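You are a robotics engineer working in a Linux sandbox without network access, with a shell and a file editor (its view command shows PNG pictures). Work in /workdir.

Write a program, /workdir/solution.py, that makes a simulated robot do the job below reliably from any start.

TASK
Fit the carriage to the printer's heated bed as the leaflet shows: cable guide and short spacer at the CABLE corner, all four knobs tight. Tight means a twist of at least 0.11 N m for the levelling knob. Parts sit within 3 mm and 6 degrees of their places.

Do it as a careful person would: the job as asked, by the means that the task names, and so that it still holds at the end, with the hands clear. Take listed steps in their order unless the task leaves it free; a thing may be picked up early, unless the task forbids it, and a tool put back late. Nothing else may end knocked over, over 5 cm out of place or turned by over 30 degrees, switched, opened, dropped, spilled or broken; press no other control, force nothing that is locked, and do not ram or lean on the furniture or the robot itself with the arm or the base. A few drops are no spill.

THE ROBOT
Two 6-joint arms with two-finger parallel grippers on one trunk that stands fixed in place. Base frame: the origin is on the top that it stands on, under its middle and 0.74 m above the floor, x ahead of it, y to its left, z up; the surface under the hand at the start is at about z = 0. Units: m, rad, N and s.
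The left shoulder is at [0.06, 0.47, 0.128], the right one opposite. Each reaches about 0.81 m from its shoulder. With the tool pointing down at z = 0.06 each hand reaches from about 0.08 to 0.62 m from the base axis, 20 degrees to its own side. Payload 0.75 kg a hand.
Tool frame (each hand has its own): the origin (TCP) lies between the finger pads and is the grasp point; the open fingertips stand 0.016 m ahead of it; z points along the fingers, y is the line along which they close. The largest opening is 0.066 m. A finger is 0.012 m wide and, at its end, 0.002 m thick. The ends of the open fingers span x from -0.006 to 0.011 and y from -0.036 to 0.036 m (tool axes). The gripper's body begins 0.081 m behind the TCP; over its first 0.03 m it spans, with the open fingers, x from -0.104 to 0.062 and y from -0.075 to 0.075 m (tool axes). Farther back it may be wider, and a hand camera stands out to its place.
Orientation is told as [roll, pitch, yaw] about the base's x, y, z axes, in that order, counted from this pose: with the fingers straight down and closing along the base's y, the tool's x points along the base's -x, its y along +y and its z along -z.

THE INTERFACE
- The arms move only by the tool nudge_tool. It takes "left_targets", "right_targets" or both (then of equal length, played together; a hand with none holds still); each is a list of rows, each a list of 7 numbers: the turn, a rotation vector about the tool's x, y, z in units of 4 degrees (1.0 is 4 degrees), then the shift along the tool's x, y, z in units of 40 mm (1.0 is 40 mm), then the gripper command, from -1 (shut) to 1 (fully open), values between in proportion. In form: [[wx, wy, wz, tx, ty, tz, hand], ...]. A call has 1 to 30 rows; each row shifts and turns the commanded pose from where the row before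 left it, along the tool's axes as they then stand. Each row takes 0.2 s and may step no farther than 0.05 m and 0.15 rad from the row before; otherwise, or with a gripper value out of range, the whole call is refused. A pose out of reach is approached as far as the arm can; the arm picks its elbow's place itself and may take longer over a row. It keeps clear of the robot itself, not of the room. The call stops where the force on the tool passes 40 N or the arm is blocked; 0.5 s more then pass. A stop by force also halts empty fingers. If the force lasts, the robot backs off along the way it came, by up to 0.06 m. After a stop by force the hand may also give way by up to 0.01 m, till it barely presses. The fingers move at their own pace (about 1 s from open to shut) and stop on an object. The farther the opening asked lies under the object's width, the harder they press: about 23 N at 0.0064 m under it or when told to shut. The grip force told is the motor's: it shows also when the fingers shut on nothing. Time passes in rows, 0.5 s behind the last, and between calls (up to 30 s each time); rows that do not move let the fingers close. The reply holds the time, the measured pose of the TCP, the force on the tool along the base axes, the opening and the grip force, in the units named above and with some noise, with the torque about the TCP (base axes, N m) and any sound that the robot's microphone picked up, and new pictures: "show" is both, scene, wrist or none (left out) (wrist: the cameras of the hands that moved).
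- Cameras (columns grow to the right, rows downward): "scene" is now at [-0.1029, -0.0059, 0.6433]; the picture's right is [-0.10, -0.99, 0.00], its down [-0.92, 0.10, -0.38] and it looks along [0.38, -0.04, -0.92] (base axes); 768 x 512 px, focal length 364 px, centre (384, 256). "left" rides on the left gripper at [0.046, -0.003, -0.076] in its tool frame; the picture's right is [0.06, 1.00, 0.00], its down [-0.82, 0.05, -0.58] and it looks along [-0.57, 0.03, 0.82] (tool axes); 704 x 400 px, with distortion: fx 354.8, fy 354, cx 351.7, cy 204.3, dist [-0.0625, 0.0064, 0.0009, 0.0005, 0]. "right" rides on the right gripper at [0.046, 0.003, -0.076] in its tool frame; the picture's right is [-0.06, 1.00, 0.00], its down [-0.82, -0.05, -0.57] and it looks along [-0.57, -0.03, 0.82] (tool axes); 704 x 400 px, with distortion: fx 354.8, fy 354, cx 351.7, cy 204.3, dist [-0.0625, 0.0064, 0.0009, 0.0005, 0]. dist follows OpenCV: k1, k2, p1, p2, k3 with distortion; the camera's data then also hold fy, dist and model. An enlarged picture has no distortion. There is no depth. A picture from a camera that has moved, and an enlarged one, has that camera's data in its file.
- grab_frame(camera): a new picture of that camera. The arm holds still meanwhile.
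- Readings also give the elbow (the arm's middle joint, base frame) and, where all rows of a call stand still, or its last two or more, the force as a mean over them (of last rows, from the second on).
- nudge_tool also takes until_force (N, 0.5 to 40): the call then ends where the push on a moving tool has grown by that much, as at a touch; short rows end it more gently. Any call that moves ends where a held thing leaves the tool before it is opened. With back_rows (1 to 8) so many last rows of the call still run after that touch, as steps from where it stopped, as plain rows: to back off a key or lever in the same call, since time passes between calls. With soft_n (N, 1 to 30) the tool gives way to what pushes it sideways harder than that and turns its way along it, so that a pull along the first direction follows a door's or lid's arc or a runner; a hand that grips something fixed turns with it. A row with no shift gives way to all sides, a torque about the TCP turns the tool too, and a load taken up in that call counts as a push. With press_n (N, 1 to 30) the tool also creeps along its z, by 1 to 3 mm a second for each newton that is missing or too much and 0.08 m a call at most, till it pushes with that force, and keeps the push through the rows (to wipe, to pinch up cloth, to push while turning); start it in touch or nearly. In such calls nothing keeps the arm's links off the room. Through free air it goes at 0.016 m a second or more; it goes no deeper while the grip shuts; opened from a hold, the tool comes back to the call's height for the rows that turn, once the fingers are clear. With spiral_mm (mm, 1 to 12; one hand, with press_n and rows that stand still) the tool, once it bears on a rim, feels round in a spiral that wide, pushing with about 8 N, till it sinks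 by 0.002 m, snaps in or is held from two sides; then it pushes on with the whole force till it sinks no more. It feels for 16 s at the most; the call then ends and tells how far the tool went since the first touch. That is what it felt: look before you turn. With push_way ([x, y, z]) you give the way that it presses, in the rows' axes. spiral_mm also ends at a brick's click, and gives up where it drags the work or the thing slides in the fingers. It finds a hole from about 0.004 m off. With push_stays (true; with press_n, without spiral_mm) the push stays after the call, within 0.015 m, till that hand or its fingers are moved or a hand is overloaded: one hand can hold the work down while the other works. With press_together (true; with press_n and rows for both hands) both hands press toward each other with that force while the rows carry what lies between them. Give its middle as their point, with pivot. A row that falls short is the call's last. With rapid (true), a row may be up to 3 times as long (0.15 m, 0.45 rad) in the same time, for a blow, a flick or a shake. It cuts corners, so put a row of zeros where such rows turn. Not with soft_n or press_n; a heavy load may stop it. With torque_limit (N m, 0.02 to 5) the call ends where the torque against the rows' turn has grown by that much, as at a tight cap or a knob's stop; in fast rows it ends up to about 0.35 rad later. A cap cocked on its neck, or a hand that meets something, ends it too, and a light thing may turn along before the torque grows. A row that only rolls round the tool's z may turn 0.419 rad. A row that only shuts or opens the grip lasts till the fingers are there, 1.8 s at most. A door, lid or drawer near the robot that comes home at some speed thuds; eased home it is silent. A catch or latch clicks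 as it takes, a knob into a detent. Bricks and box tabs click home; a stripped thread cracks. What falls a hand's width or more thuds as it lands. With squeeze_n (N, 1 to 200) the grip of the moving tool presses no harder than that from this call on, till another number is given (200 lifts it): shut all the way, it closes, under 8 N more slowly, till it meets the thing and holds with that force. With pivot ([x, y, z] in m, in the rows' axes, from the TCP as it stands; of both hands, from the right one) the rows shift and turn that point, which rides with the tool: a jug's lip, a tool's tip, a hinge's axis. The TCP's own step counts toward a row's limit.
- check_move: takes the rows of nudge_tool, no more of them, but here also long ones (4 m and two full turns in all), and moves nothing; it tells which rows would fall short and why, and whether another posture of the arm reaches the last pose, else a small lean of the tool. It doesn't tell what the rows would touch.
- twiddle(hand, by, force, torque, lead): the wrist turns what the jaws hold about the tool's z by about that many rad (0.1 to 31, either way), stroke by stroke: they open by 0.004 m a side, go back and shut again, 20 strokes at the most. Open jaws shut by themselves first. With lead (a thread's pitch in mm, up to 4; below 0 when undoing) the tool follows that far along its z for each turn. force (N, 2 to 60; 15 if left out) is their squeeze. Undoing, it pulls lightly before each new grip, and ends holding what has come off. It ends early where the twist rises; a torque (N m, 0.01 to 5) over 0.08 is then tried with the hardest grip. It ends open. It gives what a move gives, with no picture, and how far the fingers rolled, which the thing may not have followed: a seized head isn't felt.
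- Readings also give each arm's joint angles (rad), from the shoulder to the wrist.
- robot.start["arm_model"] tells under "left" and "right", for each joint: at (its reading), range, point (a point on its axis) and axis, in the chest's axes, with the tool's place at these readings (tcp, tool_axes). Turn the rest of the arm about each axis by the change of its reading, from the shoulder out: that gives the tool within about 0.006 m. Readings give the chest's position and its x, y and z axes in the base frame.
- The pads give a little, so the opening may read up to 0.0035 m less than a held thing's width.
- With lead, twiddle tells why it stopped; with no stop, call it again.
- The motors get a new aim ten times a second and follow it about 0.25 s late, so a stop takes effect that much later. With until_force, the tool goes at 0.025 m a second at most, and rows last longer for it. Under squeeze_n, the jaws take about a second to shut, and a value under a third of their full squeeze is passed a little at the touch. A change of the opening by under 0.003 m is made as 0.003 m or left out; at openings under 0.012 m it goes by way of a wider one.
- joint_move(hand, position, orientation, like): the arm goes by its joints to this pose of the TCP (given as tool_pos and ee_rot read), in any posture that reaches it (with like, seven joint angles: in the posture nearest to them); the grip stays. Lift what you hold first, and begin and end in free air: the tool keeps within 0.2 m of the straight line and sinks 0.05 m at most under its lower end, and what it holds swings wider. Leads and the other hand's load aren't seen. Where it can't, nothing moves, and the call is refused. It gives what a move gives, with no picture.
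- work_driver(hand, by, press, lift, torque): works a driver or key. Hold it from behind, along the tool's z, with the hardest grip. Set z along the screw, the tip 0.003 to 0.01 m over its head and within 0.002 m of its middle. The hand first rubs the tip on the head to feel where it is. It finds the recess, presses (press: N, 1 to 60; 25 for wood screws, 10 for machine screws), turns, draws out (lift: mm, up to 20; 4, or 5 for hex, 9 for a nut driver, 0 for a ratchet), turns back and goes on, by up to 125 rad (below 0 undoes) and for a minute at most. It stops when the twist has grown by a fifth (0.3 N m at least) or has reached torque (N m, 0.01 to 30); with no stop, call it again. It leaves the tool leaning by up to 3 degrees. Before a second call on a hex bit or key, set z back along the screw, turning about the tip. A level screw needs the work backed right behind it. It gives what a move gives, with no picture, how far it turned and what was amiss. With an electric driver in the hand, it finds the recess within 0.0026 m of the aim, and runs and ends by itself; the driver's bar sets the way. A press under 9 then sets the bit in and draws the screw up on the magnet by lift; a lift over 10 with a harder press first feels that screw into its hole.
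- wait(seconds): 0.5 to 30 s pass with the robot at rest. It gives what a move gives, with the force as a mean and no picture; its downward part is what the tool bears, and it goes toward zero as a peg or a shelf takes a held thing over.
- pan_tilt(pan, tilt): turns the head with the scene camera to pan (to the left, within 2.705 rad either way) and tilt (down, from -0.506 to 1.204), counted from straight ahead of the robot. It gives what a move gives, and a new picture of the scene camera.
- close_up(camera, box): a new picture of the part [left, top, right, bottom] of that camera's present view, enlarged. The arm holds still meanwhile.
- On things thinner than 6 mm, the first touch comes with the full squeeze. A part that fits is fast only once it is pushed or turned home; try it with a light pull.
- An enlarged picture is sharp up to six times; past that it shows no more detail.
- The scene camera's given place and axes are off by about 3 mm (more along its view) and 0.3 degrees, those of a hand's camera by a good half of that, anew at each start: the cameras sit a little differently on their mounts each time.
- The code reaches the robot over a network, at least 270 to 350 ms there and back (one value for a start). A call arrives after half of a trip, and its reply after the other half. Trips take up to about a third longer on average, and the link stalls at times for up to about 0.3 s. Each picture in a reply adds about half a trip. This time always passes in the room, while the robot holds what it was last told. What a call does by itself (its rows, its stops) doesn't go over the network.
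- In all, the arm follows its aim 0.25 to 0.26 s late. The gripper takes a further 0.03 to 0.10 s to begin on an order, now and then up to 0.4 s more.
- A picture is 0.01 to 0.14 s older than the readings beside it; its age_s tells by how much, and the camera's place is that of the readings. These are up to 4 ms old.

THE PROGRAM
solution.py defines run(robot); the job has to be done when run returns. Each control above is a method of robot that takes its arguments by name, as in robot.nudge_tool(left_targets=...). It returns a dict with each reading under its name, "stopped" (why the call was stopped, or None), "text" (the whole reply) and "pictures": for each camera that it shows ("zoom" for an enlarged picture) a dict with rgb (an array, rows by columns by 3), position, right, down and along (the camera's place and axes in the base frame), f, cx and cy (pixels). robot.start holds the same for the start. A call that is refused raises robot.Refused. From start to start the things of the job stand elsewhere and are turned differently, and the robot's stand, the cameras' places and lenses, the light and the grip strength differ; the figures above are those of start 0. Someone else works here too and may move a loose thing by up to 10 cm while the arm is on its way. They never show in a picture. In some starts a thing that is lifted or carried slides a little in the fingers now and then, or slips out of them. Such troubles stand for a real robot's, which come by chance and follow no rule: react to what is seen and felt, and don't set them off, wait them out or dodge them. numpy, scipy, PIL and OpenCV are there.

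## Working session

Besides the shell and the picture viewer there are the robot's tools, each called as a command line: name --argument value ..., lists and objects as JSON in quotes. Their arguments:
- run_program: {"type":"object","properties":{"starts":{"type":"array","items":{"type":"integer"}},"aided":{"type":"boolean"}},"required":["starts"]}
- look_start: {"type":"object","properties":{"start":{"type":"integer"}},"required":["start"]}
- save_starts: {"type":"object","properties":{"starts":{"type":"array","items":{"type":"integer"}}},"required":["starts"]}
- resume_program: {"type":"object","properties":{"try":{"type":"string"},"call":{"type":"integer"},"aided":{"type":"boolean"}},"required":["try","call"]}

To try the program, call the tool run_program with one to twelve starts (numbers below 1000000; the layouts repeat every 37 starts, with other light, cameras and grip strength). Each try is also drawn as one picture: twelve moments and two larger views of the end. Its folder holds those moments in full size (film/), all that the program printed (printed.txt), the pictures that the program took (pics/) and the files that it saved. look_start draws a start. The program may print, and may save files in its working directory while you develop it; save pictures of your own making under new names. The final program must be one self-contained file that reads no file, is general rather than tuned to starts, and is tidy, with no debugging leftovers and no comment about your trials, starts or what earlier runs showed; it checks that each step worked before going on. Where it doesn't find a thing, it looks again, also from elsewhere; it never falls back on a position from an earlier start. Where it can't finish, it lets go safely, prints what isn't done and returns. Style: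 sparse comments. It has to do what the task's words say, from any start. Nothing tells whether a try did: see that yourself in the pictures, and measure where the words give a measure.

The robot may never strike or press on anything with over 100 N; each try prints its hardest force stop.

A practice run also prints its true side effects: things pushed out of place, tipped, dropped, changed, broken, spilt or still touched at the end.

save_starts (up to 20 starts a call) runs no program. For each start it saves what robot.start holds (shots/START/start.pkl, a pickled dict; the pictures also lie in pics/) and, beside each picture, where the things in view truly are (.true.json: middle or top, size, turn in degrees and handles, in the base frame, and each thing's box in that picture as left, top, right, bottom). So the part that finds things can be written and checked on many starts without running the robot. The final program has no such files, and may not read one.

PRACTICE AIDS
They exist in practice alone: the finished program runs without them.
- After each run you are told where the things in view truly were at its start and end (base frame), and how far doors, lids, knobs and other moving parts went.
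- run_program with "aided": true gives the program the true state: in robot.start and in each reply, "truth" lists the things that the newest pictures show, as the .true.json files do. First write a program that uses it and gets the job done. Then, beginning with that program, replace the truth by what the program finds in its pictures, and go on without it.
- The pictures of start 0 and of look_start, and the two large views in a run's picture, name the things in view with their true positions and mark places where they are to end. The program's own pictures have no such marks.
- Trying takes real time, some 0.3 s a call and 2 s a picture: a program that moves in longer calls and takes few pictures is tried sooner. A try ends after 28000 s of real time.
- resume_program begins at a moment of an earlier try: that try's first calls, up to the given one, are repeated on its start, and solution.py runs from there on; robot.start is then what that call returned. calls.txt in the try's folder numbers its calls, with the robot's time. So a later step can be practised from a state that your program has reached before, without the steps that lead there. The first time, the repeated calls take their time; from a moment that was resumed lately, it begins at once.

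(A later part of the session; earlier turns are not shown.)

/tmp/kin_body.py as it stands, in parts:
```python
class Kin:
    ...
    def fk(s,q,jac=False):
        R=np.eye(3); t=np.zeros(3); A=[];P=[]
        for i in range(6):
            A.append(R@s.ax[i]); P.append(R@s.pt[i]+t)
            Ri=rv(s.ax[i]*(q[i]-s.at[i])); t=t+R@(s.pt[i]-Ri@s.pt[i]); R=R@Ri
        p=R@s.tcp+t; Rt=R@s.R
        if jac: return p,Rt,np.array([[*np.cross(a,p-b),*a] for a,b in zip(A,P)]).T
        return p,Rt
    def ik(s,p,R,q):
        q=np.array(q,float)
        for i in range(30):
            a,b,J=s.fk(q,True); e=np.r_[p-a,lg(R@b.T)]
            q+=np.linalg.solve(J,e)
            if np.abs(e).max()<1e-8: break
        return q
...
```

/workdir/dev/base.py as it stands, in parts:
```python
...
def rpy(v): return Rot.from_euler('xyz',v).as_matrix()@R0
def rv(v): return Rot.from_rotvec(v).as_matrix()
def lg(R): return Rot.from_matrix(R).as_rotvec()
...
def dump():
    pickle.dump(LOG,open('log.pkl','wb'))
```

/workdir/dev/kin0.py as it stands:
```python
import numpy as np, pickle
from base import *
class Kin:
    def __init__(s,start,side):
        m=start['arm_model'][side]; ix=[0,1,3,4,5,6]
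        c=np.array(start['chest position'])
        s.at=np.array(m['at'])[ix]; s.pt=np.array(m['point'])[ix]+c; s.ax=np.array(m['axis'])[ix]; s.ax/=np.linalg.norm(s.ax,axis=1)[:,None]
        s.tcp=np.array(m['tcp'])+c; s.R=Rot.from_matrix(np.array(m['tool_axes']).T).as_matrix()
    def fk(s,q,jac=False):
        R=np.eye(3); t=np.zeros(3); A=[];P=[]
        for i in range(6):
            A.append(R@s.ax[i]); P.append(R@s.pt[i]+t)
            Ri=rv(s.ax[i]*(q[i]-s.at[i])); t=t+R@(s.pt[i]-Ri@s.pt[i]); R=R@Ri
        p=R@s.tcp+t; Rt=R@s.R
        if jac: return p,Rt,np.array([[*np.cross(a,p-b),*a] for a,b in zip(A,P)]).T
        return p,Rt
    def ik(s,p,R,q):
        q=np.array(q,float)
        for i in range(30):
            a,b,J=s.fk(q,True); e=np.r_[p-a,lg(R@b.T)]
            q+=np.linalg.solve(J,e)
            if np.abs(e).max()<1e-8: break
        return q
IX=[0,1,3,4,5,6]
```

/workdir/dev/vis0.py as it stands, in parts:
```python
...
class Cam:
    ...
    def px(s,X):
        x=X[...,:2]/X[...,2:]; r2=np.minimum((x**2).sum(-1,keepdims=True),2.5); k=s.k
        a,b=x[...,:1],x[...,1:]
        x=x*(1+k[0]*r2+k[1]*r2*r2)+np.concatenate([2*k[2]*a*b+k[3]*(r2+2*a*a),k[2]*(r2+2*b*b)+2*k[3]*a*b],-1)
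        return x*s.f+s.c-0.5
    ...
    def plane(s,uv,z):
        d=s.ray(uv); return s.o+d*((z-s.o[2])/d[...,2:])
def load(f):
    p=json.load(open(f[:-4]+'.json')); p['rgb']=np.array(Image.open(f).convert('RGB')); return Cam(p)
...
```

View /workdir/pics/a.png

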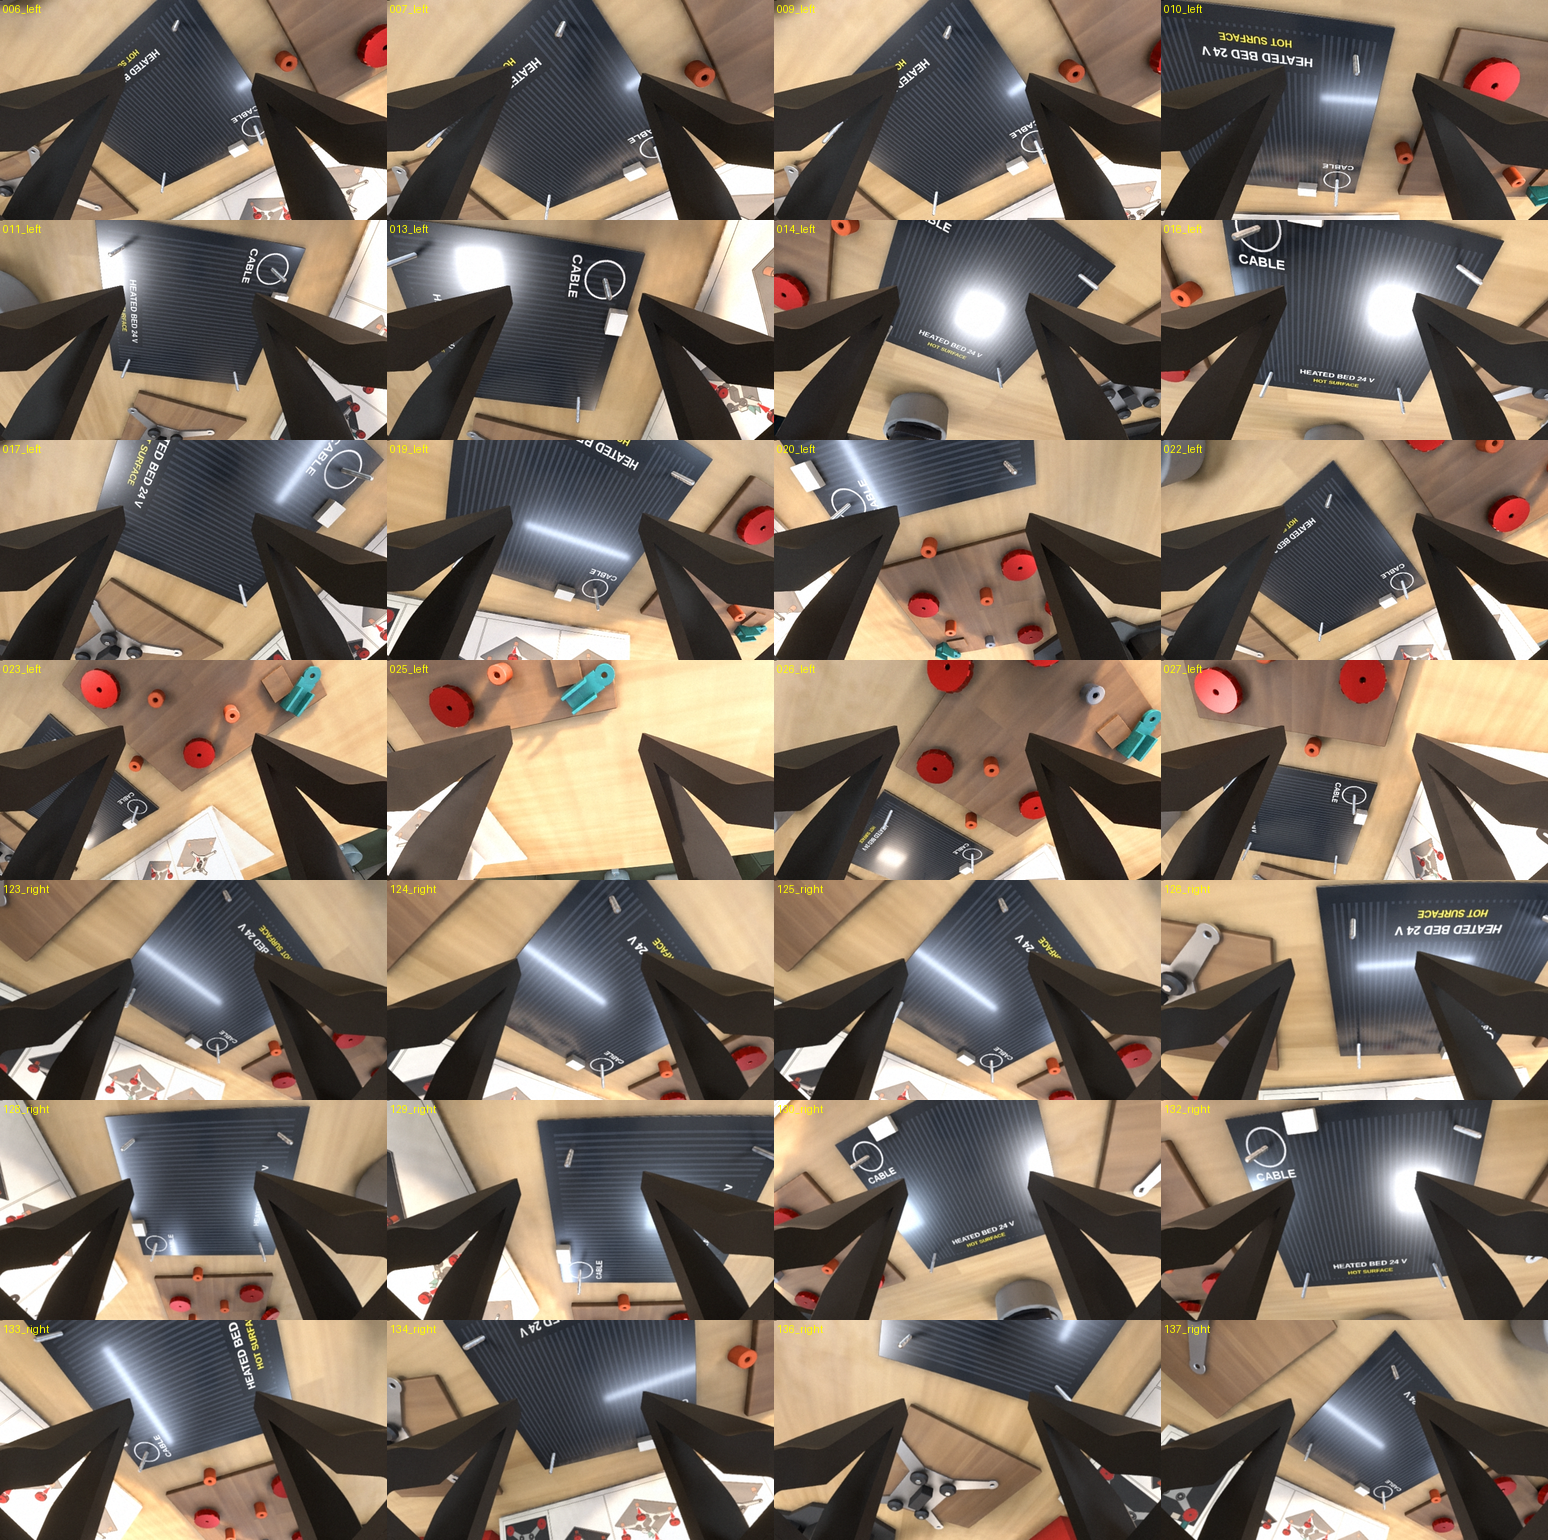

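```bash
cd /workdir/dev; cat > bedfit0.py <<'EOF'
from vis0 import *
from kin0 import Kin,IX
ZB=0.004
def sample(img,uv):
    sh=uv.shape[:-1]; uv=uv.reshape(sh[0],-1,2).astype(np.float32)
    return cv2.remap(img,uv[...,0],uv[...,1],cv2.INTER_LINEAR,borderMode=cv2.BORDER_REPLICATE).reshape(sh+img.shape[2:])
def free_mask(cam,side):
    m=np.zeros(cam.rgb.shape[:2],np.uint8); m[2:-2,2:-2]=1
    if side:
        for poly in ([[0,172],[240,110],[252,160],[160,400],[0,400]],[[704,212],[458,124],[446,175],[520,400],[704,400]]):
            p=np.array(poly)
            if side=='right': p[:,0]=704-p[:,0]
            cv2.fillPoly(m,[p],0)
    return m
def skew_jac(cam,X):
    J=np.zeros((len(X),2,6)); u=cam.px(X); D=np.stack([(cam.px(X+e*1e-5)-u)/1e-5 for e in np.eye(3)],-1)
    return u,D
STR0,STRP=-0.0880+0.001,0.2/37.5
def bed_edges(n=50):
    t=np.linspace(-0.097,0.097,n); P=[];N=[]
    for k in range(4):
        R=rv([0,0,k*np.pi/2]); P.append(np.c_[t,0*t+0.1,0*t+ZB]@R.T); N.append(np.tile(R[:,1],(n,1)))
    P=np.vstack(P);N=np.vstack(N); keep=~((P[:,1]>0.099)&(P[:,0]>-0.065)&(P[:,0]<-0.02))
    return P[keep],N[keep]
def bed_stripes():
    X,Y=np.meshgrid(STR0+STRP*np.arange(34),np.linspace(-0.082,0.082,21)); X=X.ravel();Y=Y.ravel()
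    keep=~((abs(X)<0.05)&(Y<-0.052))&~((X<-0.025)&(Y>0.04))&(np.hypot(abs(X)-0.075,abs(Y)-0.075)>0.008)
    P=np.c_[X,Y,0*X+ZB][keep]; return P,np.tile([1.,0,0],(len(P),1))
def bed_ring():
    a=np.linspace(0,2*np.pi,40,endpoint=False); N=np.c_[np.cos(a),np.sin(a),0*a]
    return np.array([-0.075,0.075,ZB])+0.0156*N,N
def search(cam,img,mask,R,t,P,N,kind,rad,w):
    X=P@R.T+t; ok=X[:,2]>0.03; P,N,X=P[ok],N[ok],X[ok]
    u=cam.px(X); T=np.cross(N,[0,0,1.]); tv=cam.px(X+T@R.T*1e-4)-u; nv=cam.px(X+N@R.T*1e-4)-u
    n=np.c_[tv[:,1],-tv[:,0]]; n/=np.linalg.norm(n,axis=1)[:,None]; sc=(n*nv).sum(1)*1e4; n*=np.sign(sc)[:,None]; sc=abs(sc)
    h,wd=mask.shape; ok=(u[:,0]>0)&(u[:,0]<wd-1)&(u[:,1]>0)&(u[:,1]<h-1)&(np.hypot(X[:,0],X[:,1])<1.45*X[:,2])
    ok[ok]&=mask[u[ok,1].astype(int),u[ok,0].astype(int)]>0
    if kind=='stripe': ok&=sc*STRP>6
    P,u,n,sc=P[ok],u[ok],n[ok],sc[ok]
    if not len(P): return P,n,u,np.zeros(0)
    tg=np.c_[-n[:,1],n[:,0]]
    if kind=='stripe':
        s=np.linspace(-1,1,24,endpoint=False)+1/24; win=np.cos(s*np.pi/2)**2
        uv=u[:,None,None]+n[:,None,None]*(s[None,:,None,None]*(sc*STRP)[:,None,None,None])+tg[:,None,None]*np.arange(-4,5,2)[None,None,:,None]
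        v=sample(img,uv).mean(2); m=sample(mask,uv).min((1,2))>0
        v=v-(v*win).sum(1,keepdims=True)/win.sum(); v-=s*((v*win*s).sum(1,keepdims=True)/(win*s*s).sum())
        z=(v*win*np.exp(2j*np.pi*s)).sum(1)/win.sum(); q=2*abs(z)**2/((v*v*win).sum(1)/win.sum()+1e-9)
        d=np.angle(z)/(2*np.pi)*sc*STRP; ok=m&(q>0.5)
        return P[ok],n[ok],(u+n*d[:,None])[ok],q[ok]
    st=max(0.5,w/4); k=int(round(w/st)); m_=int(rad/st)+1; s=np.arange(-m_-k,m_+k+1)*st
    uv=u[:,None,None]+n[:,None,None]*s[None,:,None,None]+tg[:,None,None]*np.arange(-2,3,2)[None,None,:,None]
    v=sample(img,uv).mean(2); m=sample(mask,uv[:,:,1]).astype(np.float32)
    x=np.arange(-k,k+1)/k*2.2
    ker=x*np.exp(-x*x/2) if kind=='step' else (1-x*x*2)*np.exp(-x*x)
    ker-=ker.mean(); ker/=ker[ker>0].sum()
    W=np.lib.stride_tricks.sliding_window_view
    r=(W(v,2*k+1,axis=1)@ker)*(W(m,2*k+1,axis=1).min(2))
    i=np.clip(r.argmax(1),1,r.shape[1]-2); a=np.arange(len(r)); l,c,g=r[a,i-1],r[a,i],r[a,i+1]
    ok=(c>=l)&(c>=g)&(l>0)&(g>0)
    d=(i-m_+0.5*(l-g)/np.minimum(l-2*c+g,-1e-9))*st
    return P[ok],n[ok],(u+n*d[:,None])[ok],c[ok]
def solve(cam,R,t,obs,R0_,t0_,W0,scale,its=5):
    P=np.vstack([o[0] for o in obs]); n=np.vstack([o[1] for o in obs]); u=np.vstack([o[2] for o in obs]); w=np.concatenate([o[3] for o in obs])
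    for it in range(its):
        X=P@R.T+t; uu,D=skew_jac(cam,X); g=np.einsum('ni,nij->nj',n,D); J=np.c_[g,np.cross(X,g)]
        r=((u-uu)*n).sum(1); ww=w/(1+(r/scale)**2)**2/scale**2
        dR=R@R0_.T; e=np.r_[t-dR@t0_,lg(dR)]
        H=J.T@(J*ww[:,None])+W0; dx=np.linalg.solve(H,J.T@(ww*r)-W0@e)
        Q=rv(dx[3:]); R=Q@R; t=Q@t+dx[:3]
    return R,t,r,H
def fit_bed(cam,R,t,side,sig=(0.01,0.08),dbg=None):
    f=cam.rgb.astype(np.float32); mask=free_mask(cam,side)
    g=cv2.GaussianBlur(f,(0,0),0.8)
    wood=np.clip((g[...,0]-g[...,2])/(g.sum(2)+60)*6,-0.1,0.7); lum=np.log(g.mean(2)+15)
    W0=np.diag([1/sig[0]**2]*3+[1/sig[1]**2]*3); R0_,t0_=R,t
    E=bed_edges();S=bed_stripes();C=bed_ring()
    for rad,w,scale in [(50,10,25),(30,8,12),(15,6,5),(8,4,2),(4,3,1),(3,2.5,0.7),(3,2.5,0.5)]:
        P,n,u,c=search(cam,wood,mask,R,t,*E,'step',rad,w); k=c>0.15
        obs=[(P[k],n[k],u[k],np.minimum(c[k]/0.3,1)*(0.3 if rad>4 else 1))]
        if rad<=3:
            obs.append(search(cam,lum,mask,R,t,*S,'stripe',0,0))
            P,n,u,c=search(cam,lum,mask,R,t,*C,'ridge',rad,5); k=c>0.25
            obs.append((P[k],n[k],u[k],np.ones(k.sum())))
        R,t,r,H=solve(cam,R,t,obs,R0_,t0_,W0,scale)
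    return R,t,obs,r,H
def draw(cam,R,t,obs,r):
    im=cam.rgb.copy(); u=np.vstack([o[2] for o in obs])
    for p,e in zip(u,r): cv2.circle(im,tuple(np.round(p*8).astype(int)),8,(0,255,0) if abs(e)<0.7 else (255,0,0),-1,cv2.LINE_AA,3)
    for sx in(-1,1):
        for sy in(-1,1):
            X=np.array([[sx*.075,sy*.075,z] for z in(ZB,0.038)])@R.T+t
            if X[:,2].min()>0.03:
                for p in cam.px(X): cv2.circle(im,tuple(np.round(p*8).astype(int)),10,(255,0,255),-1,cv2.LINE_AA,3)
    return im
EOF
cat > t1.py <<'EOF'
from bedfit0 import *
import sys,time
out={}
for s in (0,12,8,17,19,3):
    L=pickle.load(open(f'../runs/005_start{s}/log.pkl','rb'))
    b=[o for o in L[0][4]['truth'] if o['name']=='heated bed'][0]; Rb=rv([0,0,np.radians(b['yaw'])]); tb=np.array([*b['centre'][:2],0])
    ims=[];res=[]
    for tag,side,cp,cR,r in L:
        if tag!='bed': continue
        cam=Cam(r['pictures'][side]); R=cam.R.T@Rb; t=cam.R.T@(tb-cam.o)
        R,t,obs,rr,H=fit_bed(cam,R,t,side)
        Rc=Rb@R.T; oc=tb-Rc@t; dR=Rc@cam.R.T
        p=np.array(r[side+'_tool_pos']); pt=oc+dR@(p-cam.o)
        k=np.cumsum([0]+[len(o[0]) for o in obs]); inl=[f'{(abs(rr[a:b])<0.7).sum()}/{b-a}' for a,b in zip(k,k[1:])]
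        if s in(0,8): print(s,side,np.round((pt-p)*1e3,1),np.degrees(lg(dR)).round(2),inl,np.round(np.median(abs(rr)),2))
        ims.append(draw(cam,R,t,obs,rr)); res.append((side,r,R,t,obs,rr,H,cam))
    out[s]=(L[0][4],Rb,tb,res)
    W=np.vstack([np.hstack(ims[i:i+4]) for i in range(0,24,4)]); Image.fromarray(cv2.resize(W,None,fx=0.6,fy=0.6,interpolation=cv2.INTER_AREA)).save(f'../pics/f{s}.png')
pickle.dump(out,open('/tmp/fits.pkl','wb'))
EOF
time python3 t1.py
```

```text
0 left [-11.9  -1.4   4. ] [-2.23  2.99  5.19] ['73/104', '305/306', '5/5'] 0.13
0 left [-9.9 -1.7  4.5] [-2.06  3.02  5.69] ['56/93', '338/338', '0/0'] 0.13
0 left [-10.6  -2.    4.5] [-2.14  2.94  5.48] ['66/99', '339/339', '10/11'] 0.13
0 left [-11.3  -1.4  -0.3] [-2.12  1.85  5.27] ['107/113', '19/219', '30/38'] 1.7
0 left [-8.2  0.   4.5] [-2.83  3.23  4.99] ['94/119', '274/282', '24/38'] 0.21
0 left [-4.9  0.2  5.2] [-2.88  3.26  5.34] ['109/110', '201/232', '22/40'] 0.24
0 left [-1.2 -1.5  4.6] [-2.42  4.24  4.28] ['70/98', '367/404', '0/0'] 0.23
0 left [-4.7 -1.9  4.2] [-2.61  3.47  4.57] ['69/85', '359/368', '1/9'] 0.12
0 left [-8.6 -0.9  4.8] [-2.09  3.16  4.82] ['64/72', '322/339', '34/37'] 0.16
0 left [-9.  -3.3  4.6] [-2.07  3.27  4.45] ['50/85', '384/385', '17/39'] 0.15
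0 left [-13.7  -4.2   3.6] [-2.17  1.38  4.22] ['48/49', '8/130', '9/11'] 2.31
0 left [-12.2  -1.2   4.2] [-2.28  3.26  5.09] ['94/116', '189/189', '18/31'] 0.16
0 right [ 9.6 -6.1 -3.5] [-4.41 -6.71  7.09] ['66/106', '373/373', '27/39'] 0.13
0 right [ 9.6 -6.3 -3.6] [-4.31 -6.28  7.91] ['47/93', '384/385', '28/39'] 0.16
0 right [10.2 -6.  -3.5] [-4.44 -6.33  7.6 ] ['62/104', '399/399', '28/39'] 0.16
0 right [10.1  0.2  7.4] [-4.64 -3.27  7.69] ['82/82', '6/288', '0/0'] 2.85
0 right [12.6 -7.4 -4. ] [-4.65 -5.87  6.98] ['59/131', '363/364', '2/2'] 0.14
0 right [11.6 -6.1 -5.5] [-4.75 -4.88  7.95] ['91/108', '211/238', '27/30'] 0.19
0 right [12.8 -5.4 -2.7] [-4.59 -5.97  6.31] ['76/108', '390/441', '20/25'] 0.18
0 right [11.2 -3.5 -2. ] [-4.89 -6.03  6.43] ['93/123', '382/397', '7/26'] 0.16
0 right [-15.8  -8.2  -3.6] [-4.5  -6.47  6.39] ['14/52', '334/357', '0/2'] 0.15
0 right [ 8.1 -2.  -4. ] [-4.33 -6.25  6.48] ['59/79', '411/411', '0/0'] 0.1
0 right [10.8 -1.7 -5. ] [-4.13 -6.78  7.76] ['57/57', '119/121', '0/0'] 0.1
0 right [11.5 -5.8 -3.3] [-4.24 -6.68  7.22] ['82/129', '277/278', '23/38'] 0.14
8 left [-2.   1.2 -2.2] [-0.53  0.96  2.04] ['75/105', '323/325', '18/19'] 0.15
8 left [-0.6  0.4 -1.7] [-0.36  1.11  2.25] ['66/91', '350/353', '9/13'] 0.15
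8 left [-1.   0.7 -1.6] [-0.41  1.03  2.16] ['69/97', '361/364', '13/18'] 0.14
8 left [-1.4  0.6  0.7] [0.57 1.74 2.05] ['69/100', '185/212', '7/38'] 0.31
8 left [-0.2 -0.6 -0.8] [-0.78  1.31  1.97] ['100/124', '302/309', '26/39'] 0.19
8 left [ 1.8 -0.6 -0.5] [-0.75  1.63  1.94] ['117/121', '168/214', '22/39'] 0.28
8 left [ 0.9 -3.6 -1. ] [-0.29  2.23  1.31] ['80/104', '357/388', '0/0'] 0.2
8 left [-1.  -3.1 -1. ] [-0.19  1.77  1.51] ['70/98', '342/363', '11/22'] 0.21
8 left [-1.6  0.6 -1.6] [-0.34  1.06  1.81] ['72/76', '320/336', '39/39'] 0.16
8 left [-2.7  1.7 -1.6] [-0.2   1.37  1.48] ['53/81', '374/375', '22/39'] 0.16
8 left [-6.3  1.2 -1.7] [-0.27  0.44  1.24] ['43/46', '0/101', '26/26'] 2.32
8 left [-2.   1.1 -1.7] [-0.53  1.12  1.94] ['81/122', '228/228', '15/38'] 0.15
8 right [-3.4 -0.5 -2.9] [ 0.01 -3.46 -2.61] ['71/104', '347/347', '13/38'] 0.19
8 right [-2.4  0.3 -1.9] [-0.32 -2.89 -2.22] ['40/91', '360/361', '29/38'] 0.18
8 right [-3.   0.  -2.5] [-0.19 -3.41 -2.45] ['63/100', '370/372', '18/39'] 0.2
8 right [-0.5  3.6 -1.1] [-0.49 -2.57 -2.03] ['79/82', '313/321', '0/0'] 0.12
8 right [ 2.3 -2.7 -1.7] [-0.39 -2.66 -2.46] ['51/138', '368/368', '26/26'] 0.14
8 right [ 2.9 -3.  -3.1] [-0.25 -2.04 -1.95] ['89/118', '264/274', '12/17'] 0.2
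8 right [ 5.3 -2.  -0.9] [ 0.13 -2.92 -2.74] ['57/99', '380/420', '38/38'] 0.2
8 right [5.9 0.2 0. ] [-0.26 -2.63 -2.75] ['70/98', '308/393', '30/38'] 0.27
8 right [-1.4 -0.3 -0.7] [-0.89 -3.53 -2.67] ['43/84', '338/341', '28/36'] 0.23
8 right [-0.   5.  -1.3] [-0.88 -2.63 -2.68] ['55/83', '448/449', '0/0'] 0.1
8 right [-0.8  6.3 -0.6] [-0.67 -3.23 -2.19] ['63/64', '159/165', '0/0'] 0.12
8 right [-3.5 -0.  -2.9] [-0.1  -3.7  -2.68] ['79/123', '249/250', '8/38'] 0.16
real	0m13.989s
user	0m13.483s
sys	0m0.590s
```

View /workdir/pics/f0.png

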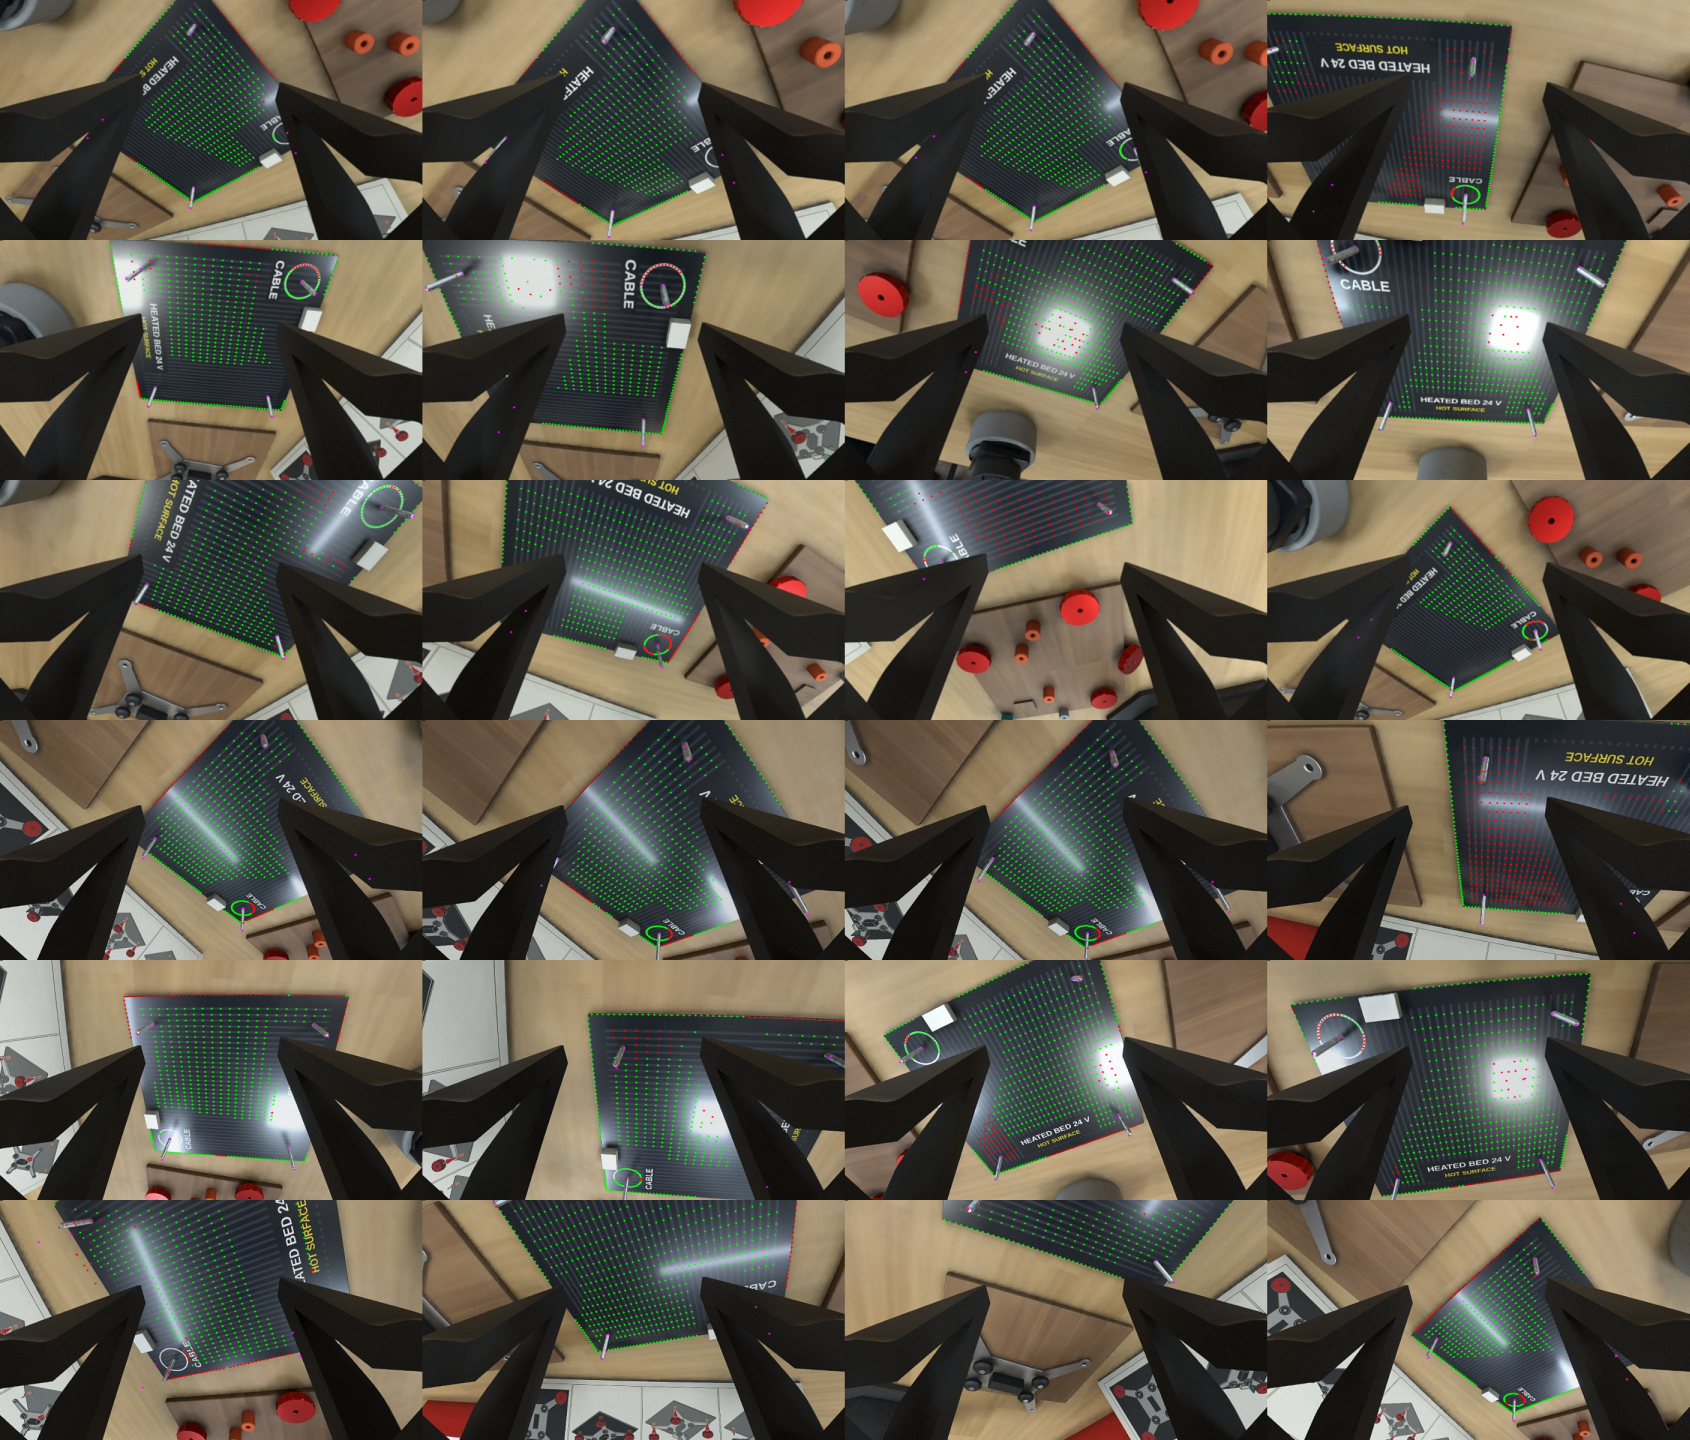

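```bash
cd /workdir/dev; cat > t2.py <<'EOF'
from bedfit0 import *
out=pickle.load(open('/tmp/fits.pkl','rb'))
E=[];S=[];C=[]
for s,(st,Rb,tb,res) in out.items():
    for side,r,R,t,obs,rr,H,cam in res:
        k=np.cumsum([0]+[len(o[0]) for o in obs])
        if (abs(rr[k[1]:k[2]])<0.7).mean()<0.85: continue
        oc=-R.T@t
        for i,o in enumerate(obs):
            if not len(o[0]): continue
            cam.R=R.T; cam.o=oc
            Q=cam.plane(o[2],ZB); d=(Q-o[0])*1e3; P=o[0]
            if i==0:
                N=np.where(abs(abs(P)-0.1)<1e-6,np.sign(P),0); v=oc-P
                E+=list(zip((N[:,0]*1+N[:,1]*2).astype(int),(d*N).sum(1),(v*N).sum(1)/v[:,2],[s*2+(side=='right')]*len(P)))
            if i==1: S+=list(zip(P[:,0],d[:,0]))
            if i==2:
                N=(P-[-.075,.075,ZB])/0.0156; C+=list(zip(N[:,0],N[:,1],(d*N).sum(1)))
E=np.array(E);S=np.array(S);C=np.array(C)
for e in(-1,1,-2,2):
    print(e,[f'{np.median(E[(E[:,0]==e)&(E[:,2]>a)&(E[:,2]<=b),1]):.2f}' for a,b in zip([-2,-1,-.5,-.2,0,.1,.2,.4],[-1,-.5,-.2,0,.1,.2,.4,2])])
for c in np.unique(E[:,3]): print(c,np.median(E[(E[:,3]==c)&(E[:,2]<0),1]).round(2),end='; ')
print([f'{np.median(S[abs(S[:,0]-x)<1e-4,1]):.2f}' for x in np.unique(S[:,0])])
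A=np.c_[C[:,:2],np.ones(len(C))]; print(np.linalg.lstsq(A,C[:,2])[0])
EOF
python3 t2.py 2>/dev/null
python3 - <<'EOF'
from bedfit0 import *
c=load('../runs/004_start12/pics/036_zoom.png')
im=c.rgb
a=cv2.resize(im[20:120,80:280],None,fx=4,fy=4,interpolation=cv2.INTER_CUBIC)
b=cv2.resize(im[175:315,260:330],None,fx=6,fy=6,interpolation=cv2.INTER_CUBIC)
W=np.zeros((840,1220,3),np.uint8); W[:400,:800]=a; W[:,800:]=b
c=load('../runs/004_start12/pics/022_zoom.png'); W[400:800,:800]=cv2.resize(c.rgb[190:290,300:500],None,fx=4,fy=4,interpolation=cv2.INTER_CUBIC)
Image.fromarray(W).save('../pics/a.png')
EOF
```

```text
-1 ['-0.51', '-0.88', '-0.93', '-0.60', '-0.84', '-0.57', '-0.59', 'nan']
1 ['-0.34', '-0.15', '0.08', '0.37', '0.53', '0.56', '0.61', 'nan']
-2 ['-0.17', '-0.41', '-0.08', '-0.02', '-0.00', '-0.01', '0.01', 'nan']
2 ['-0.17', '-0.11', '-0.03', '-0.04', '0.04', '-0.03', '0.07', 'nan']
0.0 -0.16; 1.0 -0.13; 6.0 -0.47; 7.0 -0.15; 16.0 -0.23; 17.0 -0.2; 24.0 -0.23; 25.0 -0.11; 34.0 -0.21; 35.0 -0.2; 38.0 -0.11; 39.0 -0.06; ['0.03', '-0.03', '-0.11', '-0.16', '-0.03', '-0.09', '-0.13', '-0.05', '-0.08', '0.03', '-0.02', '-0.09', '-0.15', '-0.02', '-0.04', '0.08', '0.03', '-0.02', '0.11', '0.06', '-0.02', '-0.08', '0.03', '-0.00', '0.12', '0.06', '-0.02', '0.10', '0.04', '-0.06', '-0.11', '-0.02', '-0.07', '0.08']
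[ 0.2551  0.446  -0.1552]
```

View /workdir/pics/a.png

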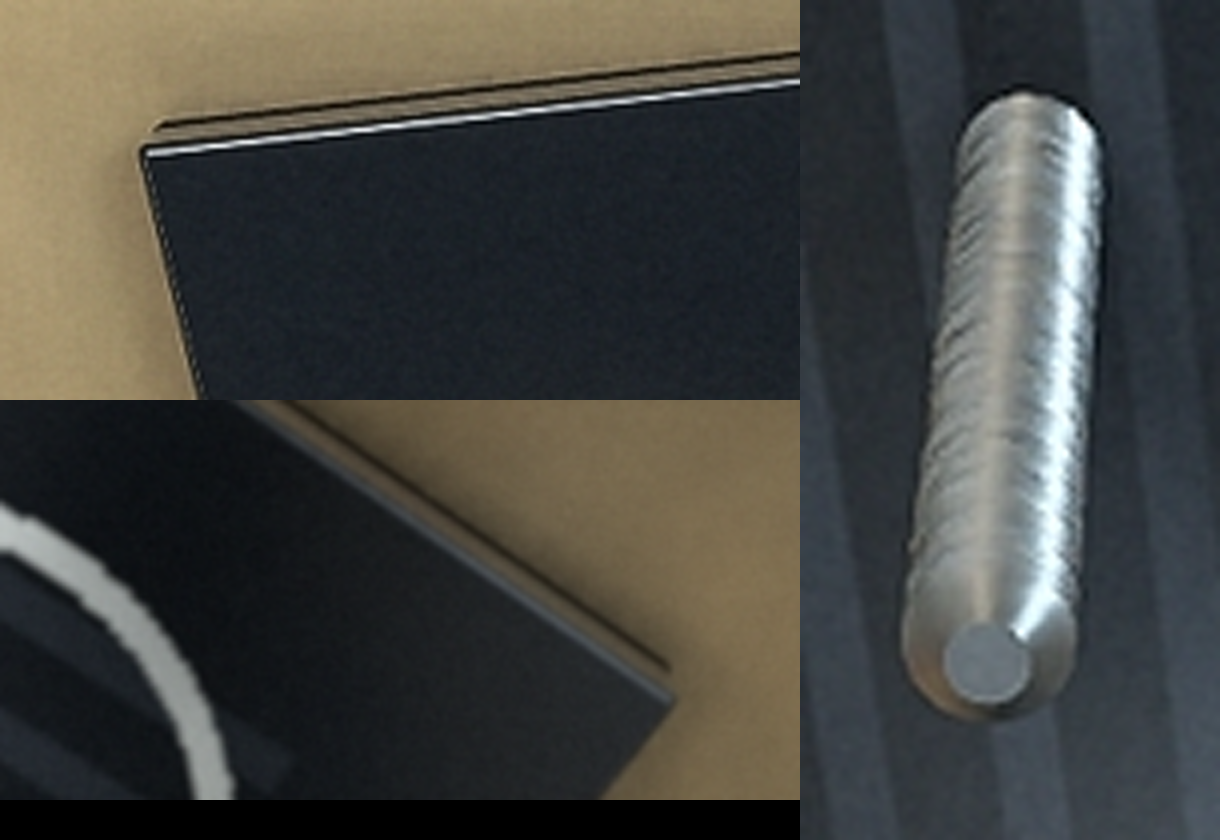

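```bash
cd /workdir/dev; sed -i 's/^STR0,STRP=.*/STR0,STRP=-0.08765,0.005335/; s/np.array(\[-0.075,0.075,ZB\])+0.0156\*N/np.array([-0.0752,0.0752,ZB])+0.01545*N/' bedfit0.py; sed -i 's/N=(P-\[-.075,.075,ZB\])\/0.0156/N=(P-[-.0752,.0752,ZB])\/0.01545/' t2.py; python3 t1.py >/dev/null; python3 t2.py 2>/dev/null
cat > t3.py <<'EOF'
from bedfit0 import *
from scipy.optimize import least_squares
out=pickle.load(open('/tmp/fits.pkl','rb'))
for s,(st,Rb,tb,res) in out.items():
  for sd in('left','right'):
    K=Kin(st,sd); D=[]
    for n,(side,r,R,t,obs,rr,H,cam) in enumerate(res):
        k=np.cumsum([0]+[len(o[0]) for o in obs])
        if side!=sd or (abs(rr[k[1]:k[2]])<0.7).mean()<0.85 or (abs(rr[:k[1]])<0.7).mean()<0.6 or k[1]<60: continue
        p=np.array(r[side+'_tool_pos']); Rt=rpy(r[side+'_ee_rot']); q=K.ik(p,Rt,np.array(r[side+'_joint angles'])[IX])
        D.append((q,Rt.T@cam.R,Rt.T@(cam.o-p),R,t,n%12))
    def f(x,full=False):
        e=[]
        for q,Rc,oc,R,t,n in D:
            p,Rt=K.fk(q+x[:6]); Rw=Rt@Rc@rv(x[6:9]); ow=p+Rt@(oc+x[9:12])
            Rbb=rv([0,0,x[12]])@Rb; Rm=Rbb@R.T; om=tb-Rm@t
            e.append(np.r_[(om+Rm@Rc.T@(-oc)-(ow+Rw@Rc.T@(-oc)))*1e3,np.degrees(lg(Rm@Rw.T))])
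        e=np.array(e)
        if full: return e
        return np.r_[(e/[1,1,1,.2,.2,.2]).ravel(),x[:6]/0.1,x[6:9]/0.003,x[9:12]/0.002,x[12]/0.005]
    x=least_squares(f,np.zeros(13)).x; e=f(x,True)
    print(s,sd,len(D),'dq',np.degrees(x[:6]).round(1),'cam',np.degrees(x[6:9]).round(2),(x[9:12]*1e3).round(1),np.degrees(x[12]).round(1),'rms',np.sqrt((e**2).mean(0)).round(2))
    if s==0:
        for d,ee in zip(D,e): print('    ',d[-1],ee.round(2),d[0].round(2))
EOF
python3 t3.py
```

```text
-1 ['-0.48', '-0.52', '-0.42', '-0.16', '-0.20', '-0.01', '0.01', 'nan']
1 ['-0.73', '-0.65', '-0.08', '-0.01', '0.05', '0.04', '0.32', 'nan']
-2 ['-0.11', '-0.40', '-0.11', '-0.02', '-0.01', '-0.01', '-0.01', 'nan']
2 ['-0.16', '-0.09', '-0.04', '-0.04', '-0.02', '-0.03', '0.12', 'nan']
0.0 -0.28; 1.0 -0.12; 6.0 -0.55; 7.0 -0.2; 16.0 -0.26; 17.0 -0.25; 24.0 -0.33; 25.0 -0.12; 34.0 -0.3; 35.0 -0.17; 38.0 -0.21; 39.0 -0.16; ['-0.00', '-0.04', '-0.11', '-0.16', '-0.03', '-0.08', '-0.13', '-0.02', '-0.06', '0.05', '-0.00', '-0.07', '-0.13', '-0.01', '-0.04', '0.08', '0.03', '-0.02', '0.11', '0.05', '-0.03', '-0.10', '0.02', '-0.02', '0.11', '0.05', '-0.02', '0.10', '0.05', '-0.04', '-0.09', '0.02', '-0.02', '0.13']
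[ 0.1574  0.2103 -0.0791]
0 left 10 dq [-1.  -0.9  0.5  4.3 -0.6  2.4] cam [-0.36 -0.08 -0.06] [ 3.7 -0.3 -0.1] -0.2 rms [1.55 0.74 0.62 0.21 0.35 0.13]
     0 [-1.68 -0.4  -0.12  0.05 -0.47  0.16] [ 1.31  0.18  1.71 -0.02  1.26  0.52]
     1 [-0.39 -0.73  0.75  0.34 -0.17  0.16] [ 1.31  0.24  1.78 -0.01  1.13  0.52]
     2 [-0.47 -0.95  0.51  0.2  -0.29  0.2 ] [ 1.31  0.22  1.73 -0.01  1.22  0.52]
     3 [ 0.27 -0.22  1.21  0.05  0.47 -0.12] [ 1.37  0.22  1.81 -0.02  1.12  1.38]
     4 [ 1.42  0.47  0.   -0.28  0.24 -0.13] [ 1.2   0.22  1.62 -0.01  1.31 -0.36]
     5 [ 2.19  0.72 -0.05  0.05  0.45 -0.01] [ 1.07  0.35  1.6  -0.02  1.2  -0.49]
     6 [ 2.03  0.44 -0.59  0.02  0.45 -0.16] [ 1.15  0.42  1.35 -0.02  1.38 -1.64]
     7 [-2.9   0.82 -0.97 -0.01 -0.36 -0.05] [ 1.14  0.58  1.23 -0.02  1.35 -1.96]
     9 [-0.1   1.51 -0.52 -0.33 -0.11 -0.14] [ 1.31  0.47  1.32 -0.01  1.39  1.61]
     11 [-1.2  -0.17 -0.18 -0.32 -0.33  0.09] [ 1.34  0.07  1.82 -0.02  1.28  0.55]
0 right 10 dq [ 1.9  1.9 -2.  -7.5  2.8 -2.8] cam [-0.05 -0.16 -0.11] [3.5 0.  0.4] -0.5 rms [0.97 0.9  1.35 0.13 0.17 0.11]
     0 [-1.13 -0.34 -0.91 -0.04 -0.23 -0.11] [ 1.32  0.25  1.61 -0.01  1.29  0.54]
     1 [-0.15 -0.81 -0.13 -0.09 -0.11 -0.17] [ 1.33  0.3   1.68 -0.01  1.16  0.53]
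     2 [-0.36 -0.32 -0.96 -0.08 -0.11 -0.14] [ 1.32  0.3   1.64 -0.01  1.25  0.53]
     3 [ 1.73 -0.85 -0.04 -0.    0.14  0.02] [ 1.38  0.3   1.71 -0.02  1.16  1.39]
     4 [ 0.22  0.11 -0.98  0.02  0.29  0.15] [ 1.22  0.29  1.53 -0.02  1.33 -0.35]
     5 [-0.54  1.01  0.12  0.25  0.05  0.04] [ 1.09  0.41  1.51 -0.02  1.24 -0.47]
     6 [ 0.49  1.59  1.6  -0.32  0.12  0.14] [ 1.16  0.49  1.24 -0.01  1.42 -1.63]
     7 [ 0.33  1.54  2.66  0.04 -0.16  0.08] [ 1.16  0.66  1.09 -0.02  1.41 -1.94]
     10 [ 1.82  0.63  0.76 -0.04  0.2   0.02] [ 1.28  0.29  1.6  -0.01  1.29  2.47]
     11 [-0.98 -0.44 -2.32 -0.04 -0.18 -0.07] [ 1.35  0.14  1.73 -0.02  1.3   0.56]
12 left 5 dq [ 0.1 -0.3 -0.2  0.8 -0.1  3.9] cam [-0.37 -0.14 -0.11] [4.7 1.5 0.1] -0.1 rms [1.9  0.53 0.46 0.06 0.36 0.16]
12 right 12 dq [ 0.9  0.5  0.1 -2.1 -0.9 -1.9] cam [-0.18 -0.06 -0.05] [-1.4  0.8  1.9] -0.0 rms [0.6  0.38 0.55 0.12 0.15 0.09]
8 left 9 dq [-0.6  0.2 -0.2  1.8  0.3  0.7] cam [-0.4  -0.04 -0.04] [1.3 2.4 1.5] 0.0 rms [0.89 0.54 0.51 0.18 0.3  0.17]
8 right 9 dq [ 1.1  0.9 -1.1 -2.8  0.3  4.1] cam [-0.38 -0.26 -0.18] [ 5.4  1.4 -0.1] 0.2 rms [1.18 0.57 1.05 0.22 0.29 0.12]
17 left 7 dq [ 1.4 -0.   0.6 -2.5 -1.7  2.6] cam [-0.32  0.08  0.05] [ 4.2 -0.7  0.5] -0.1 rms [0.92 0.42 0.83 0.19 0.32 0.13]
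17 right 11 dq [-0.5  0.4 -0.6  0.5  1.6 -5.7] cam [-0.35 -0.13 -0.11] [-0.5  2.3  0.4] -0.3 rms [0.99 0.5  0.67 0.16 0.22 0.11]
19 left 7 dq [-0.7 -0.2  0.2  0.8  1.2  0.8] cam [-0.31  0.02  0.02] [ 2.6 -1.1 -0.2] 0.1 rms [0.62 1.05 0.45 0.23 0.25 0.08]
19 right 9 dq [ 0.9  0.8 -0.7 -3.7  0.9 -2.4] cam [-0.24  0.07  0.05] [-0.  -0.4 -0.4] -0.1 rms [0.61 0.7  0.37 0.15 0.21 0.07]
3 left 2 dq [ 2.9 -1.2  2.  -2.5 -4.8  0.1] cam [-0.  0.  0.] [ 0.1 -0.1  0.1] -0.0 rms [0.05 0.13 0.03 0.27 0.18 0.09]
3 right 6 dq [ 0.2  0.7 -1.  -0.8  2.1  0.1] cam [-0.5  -0.02 -0.  ] [ 1.2 -1.2  1.3] 0.0 rms [1.66 0.49 0.63 0.24 0.37 0.21]
```

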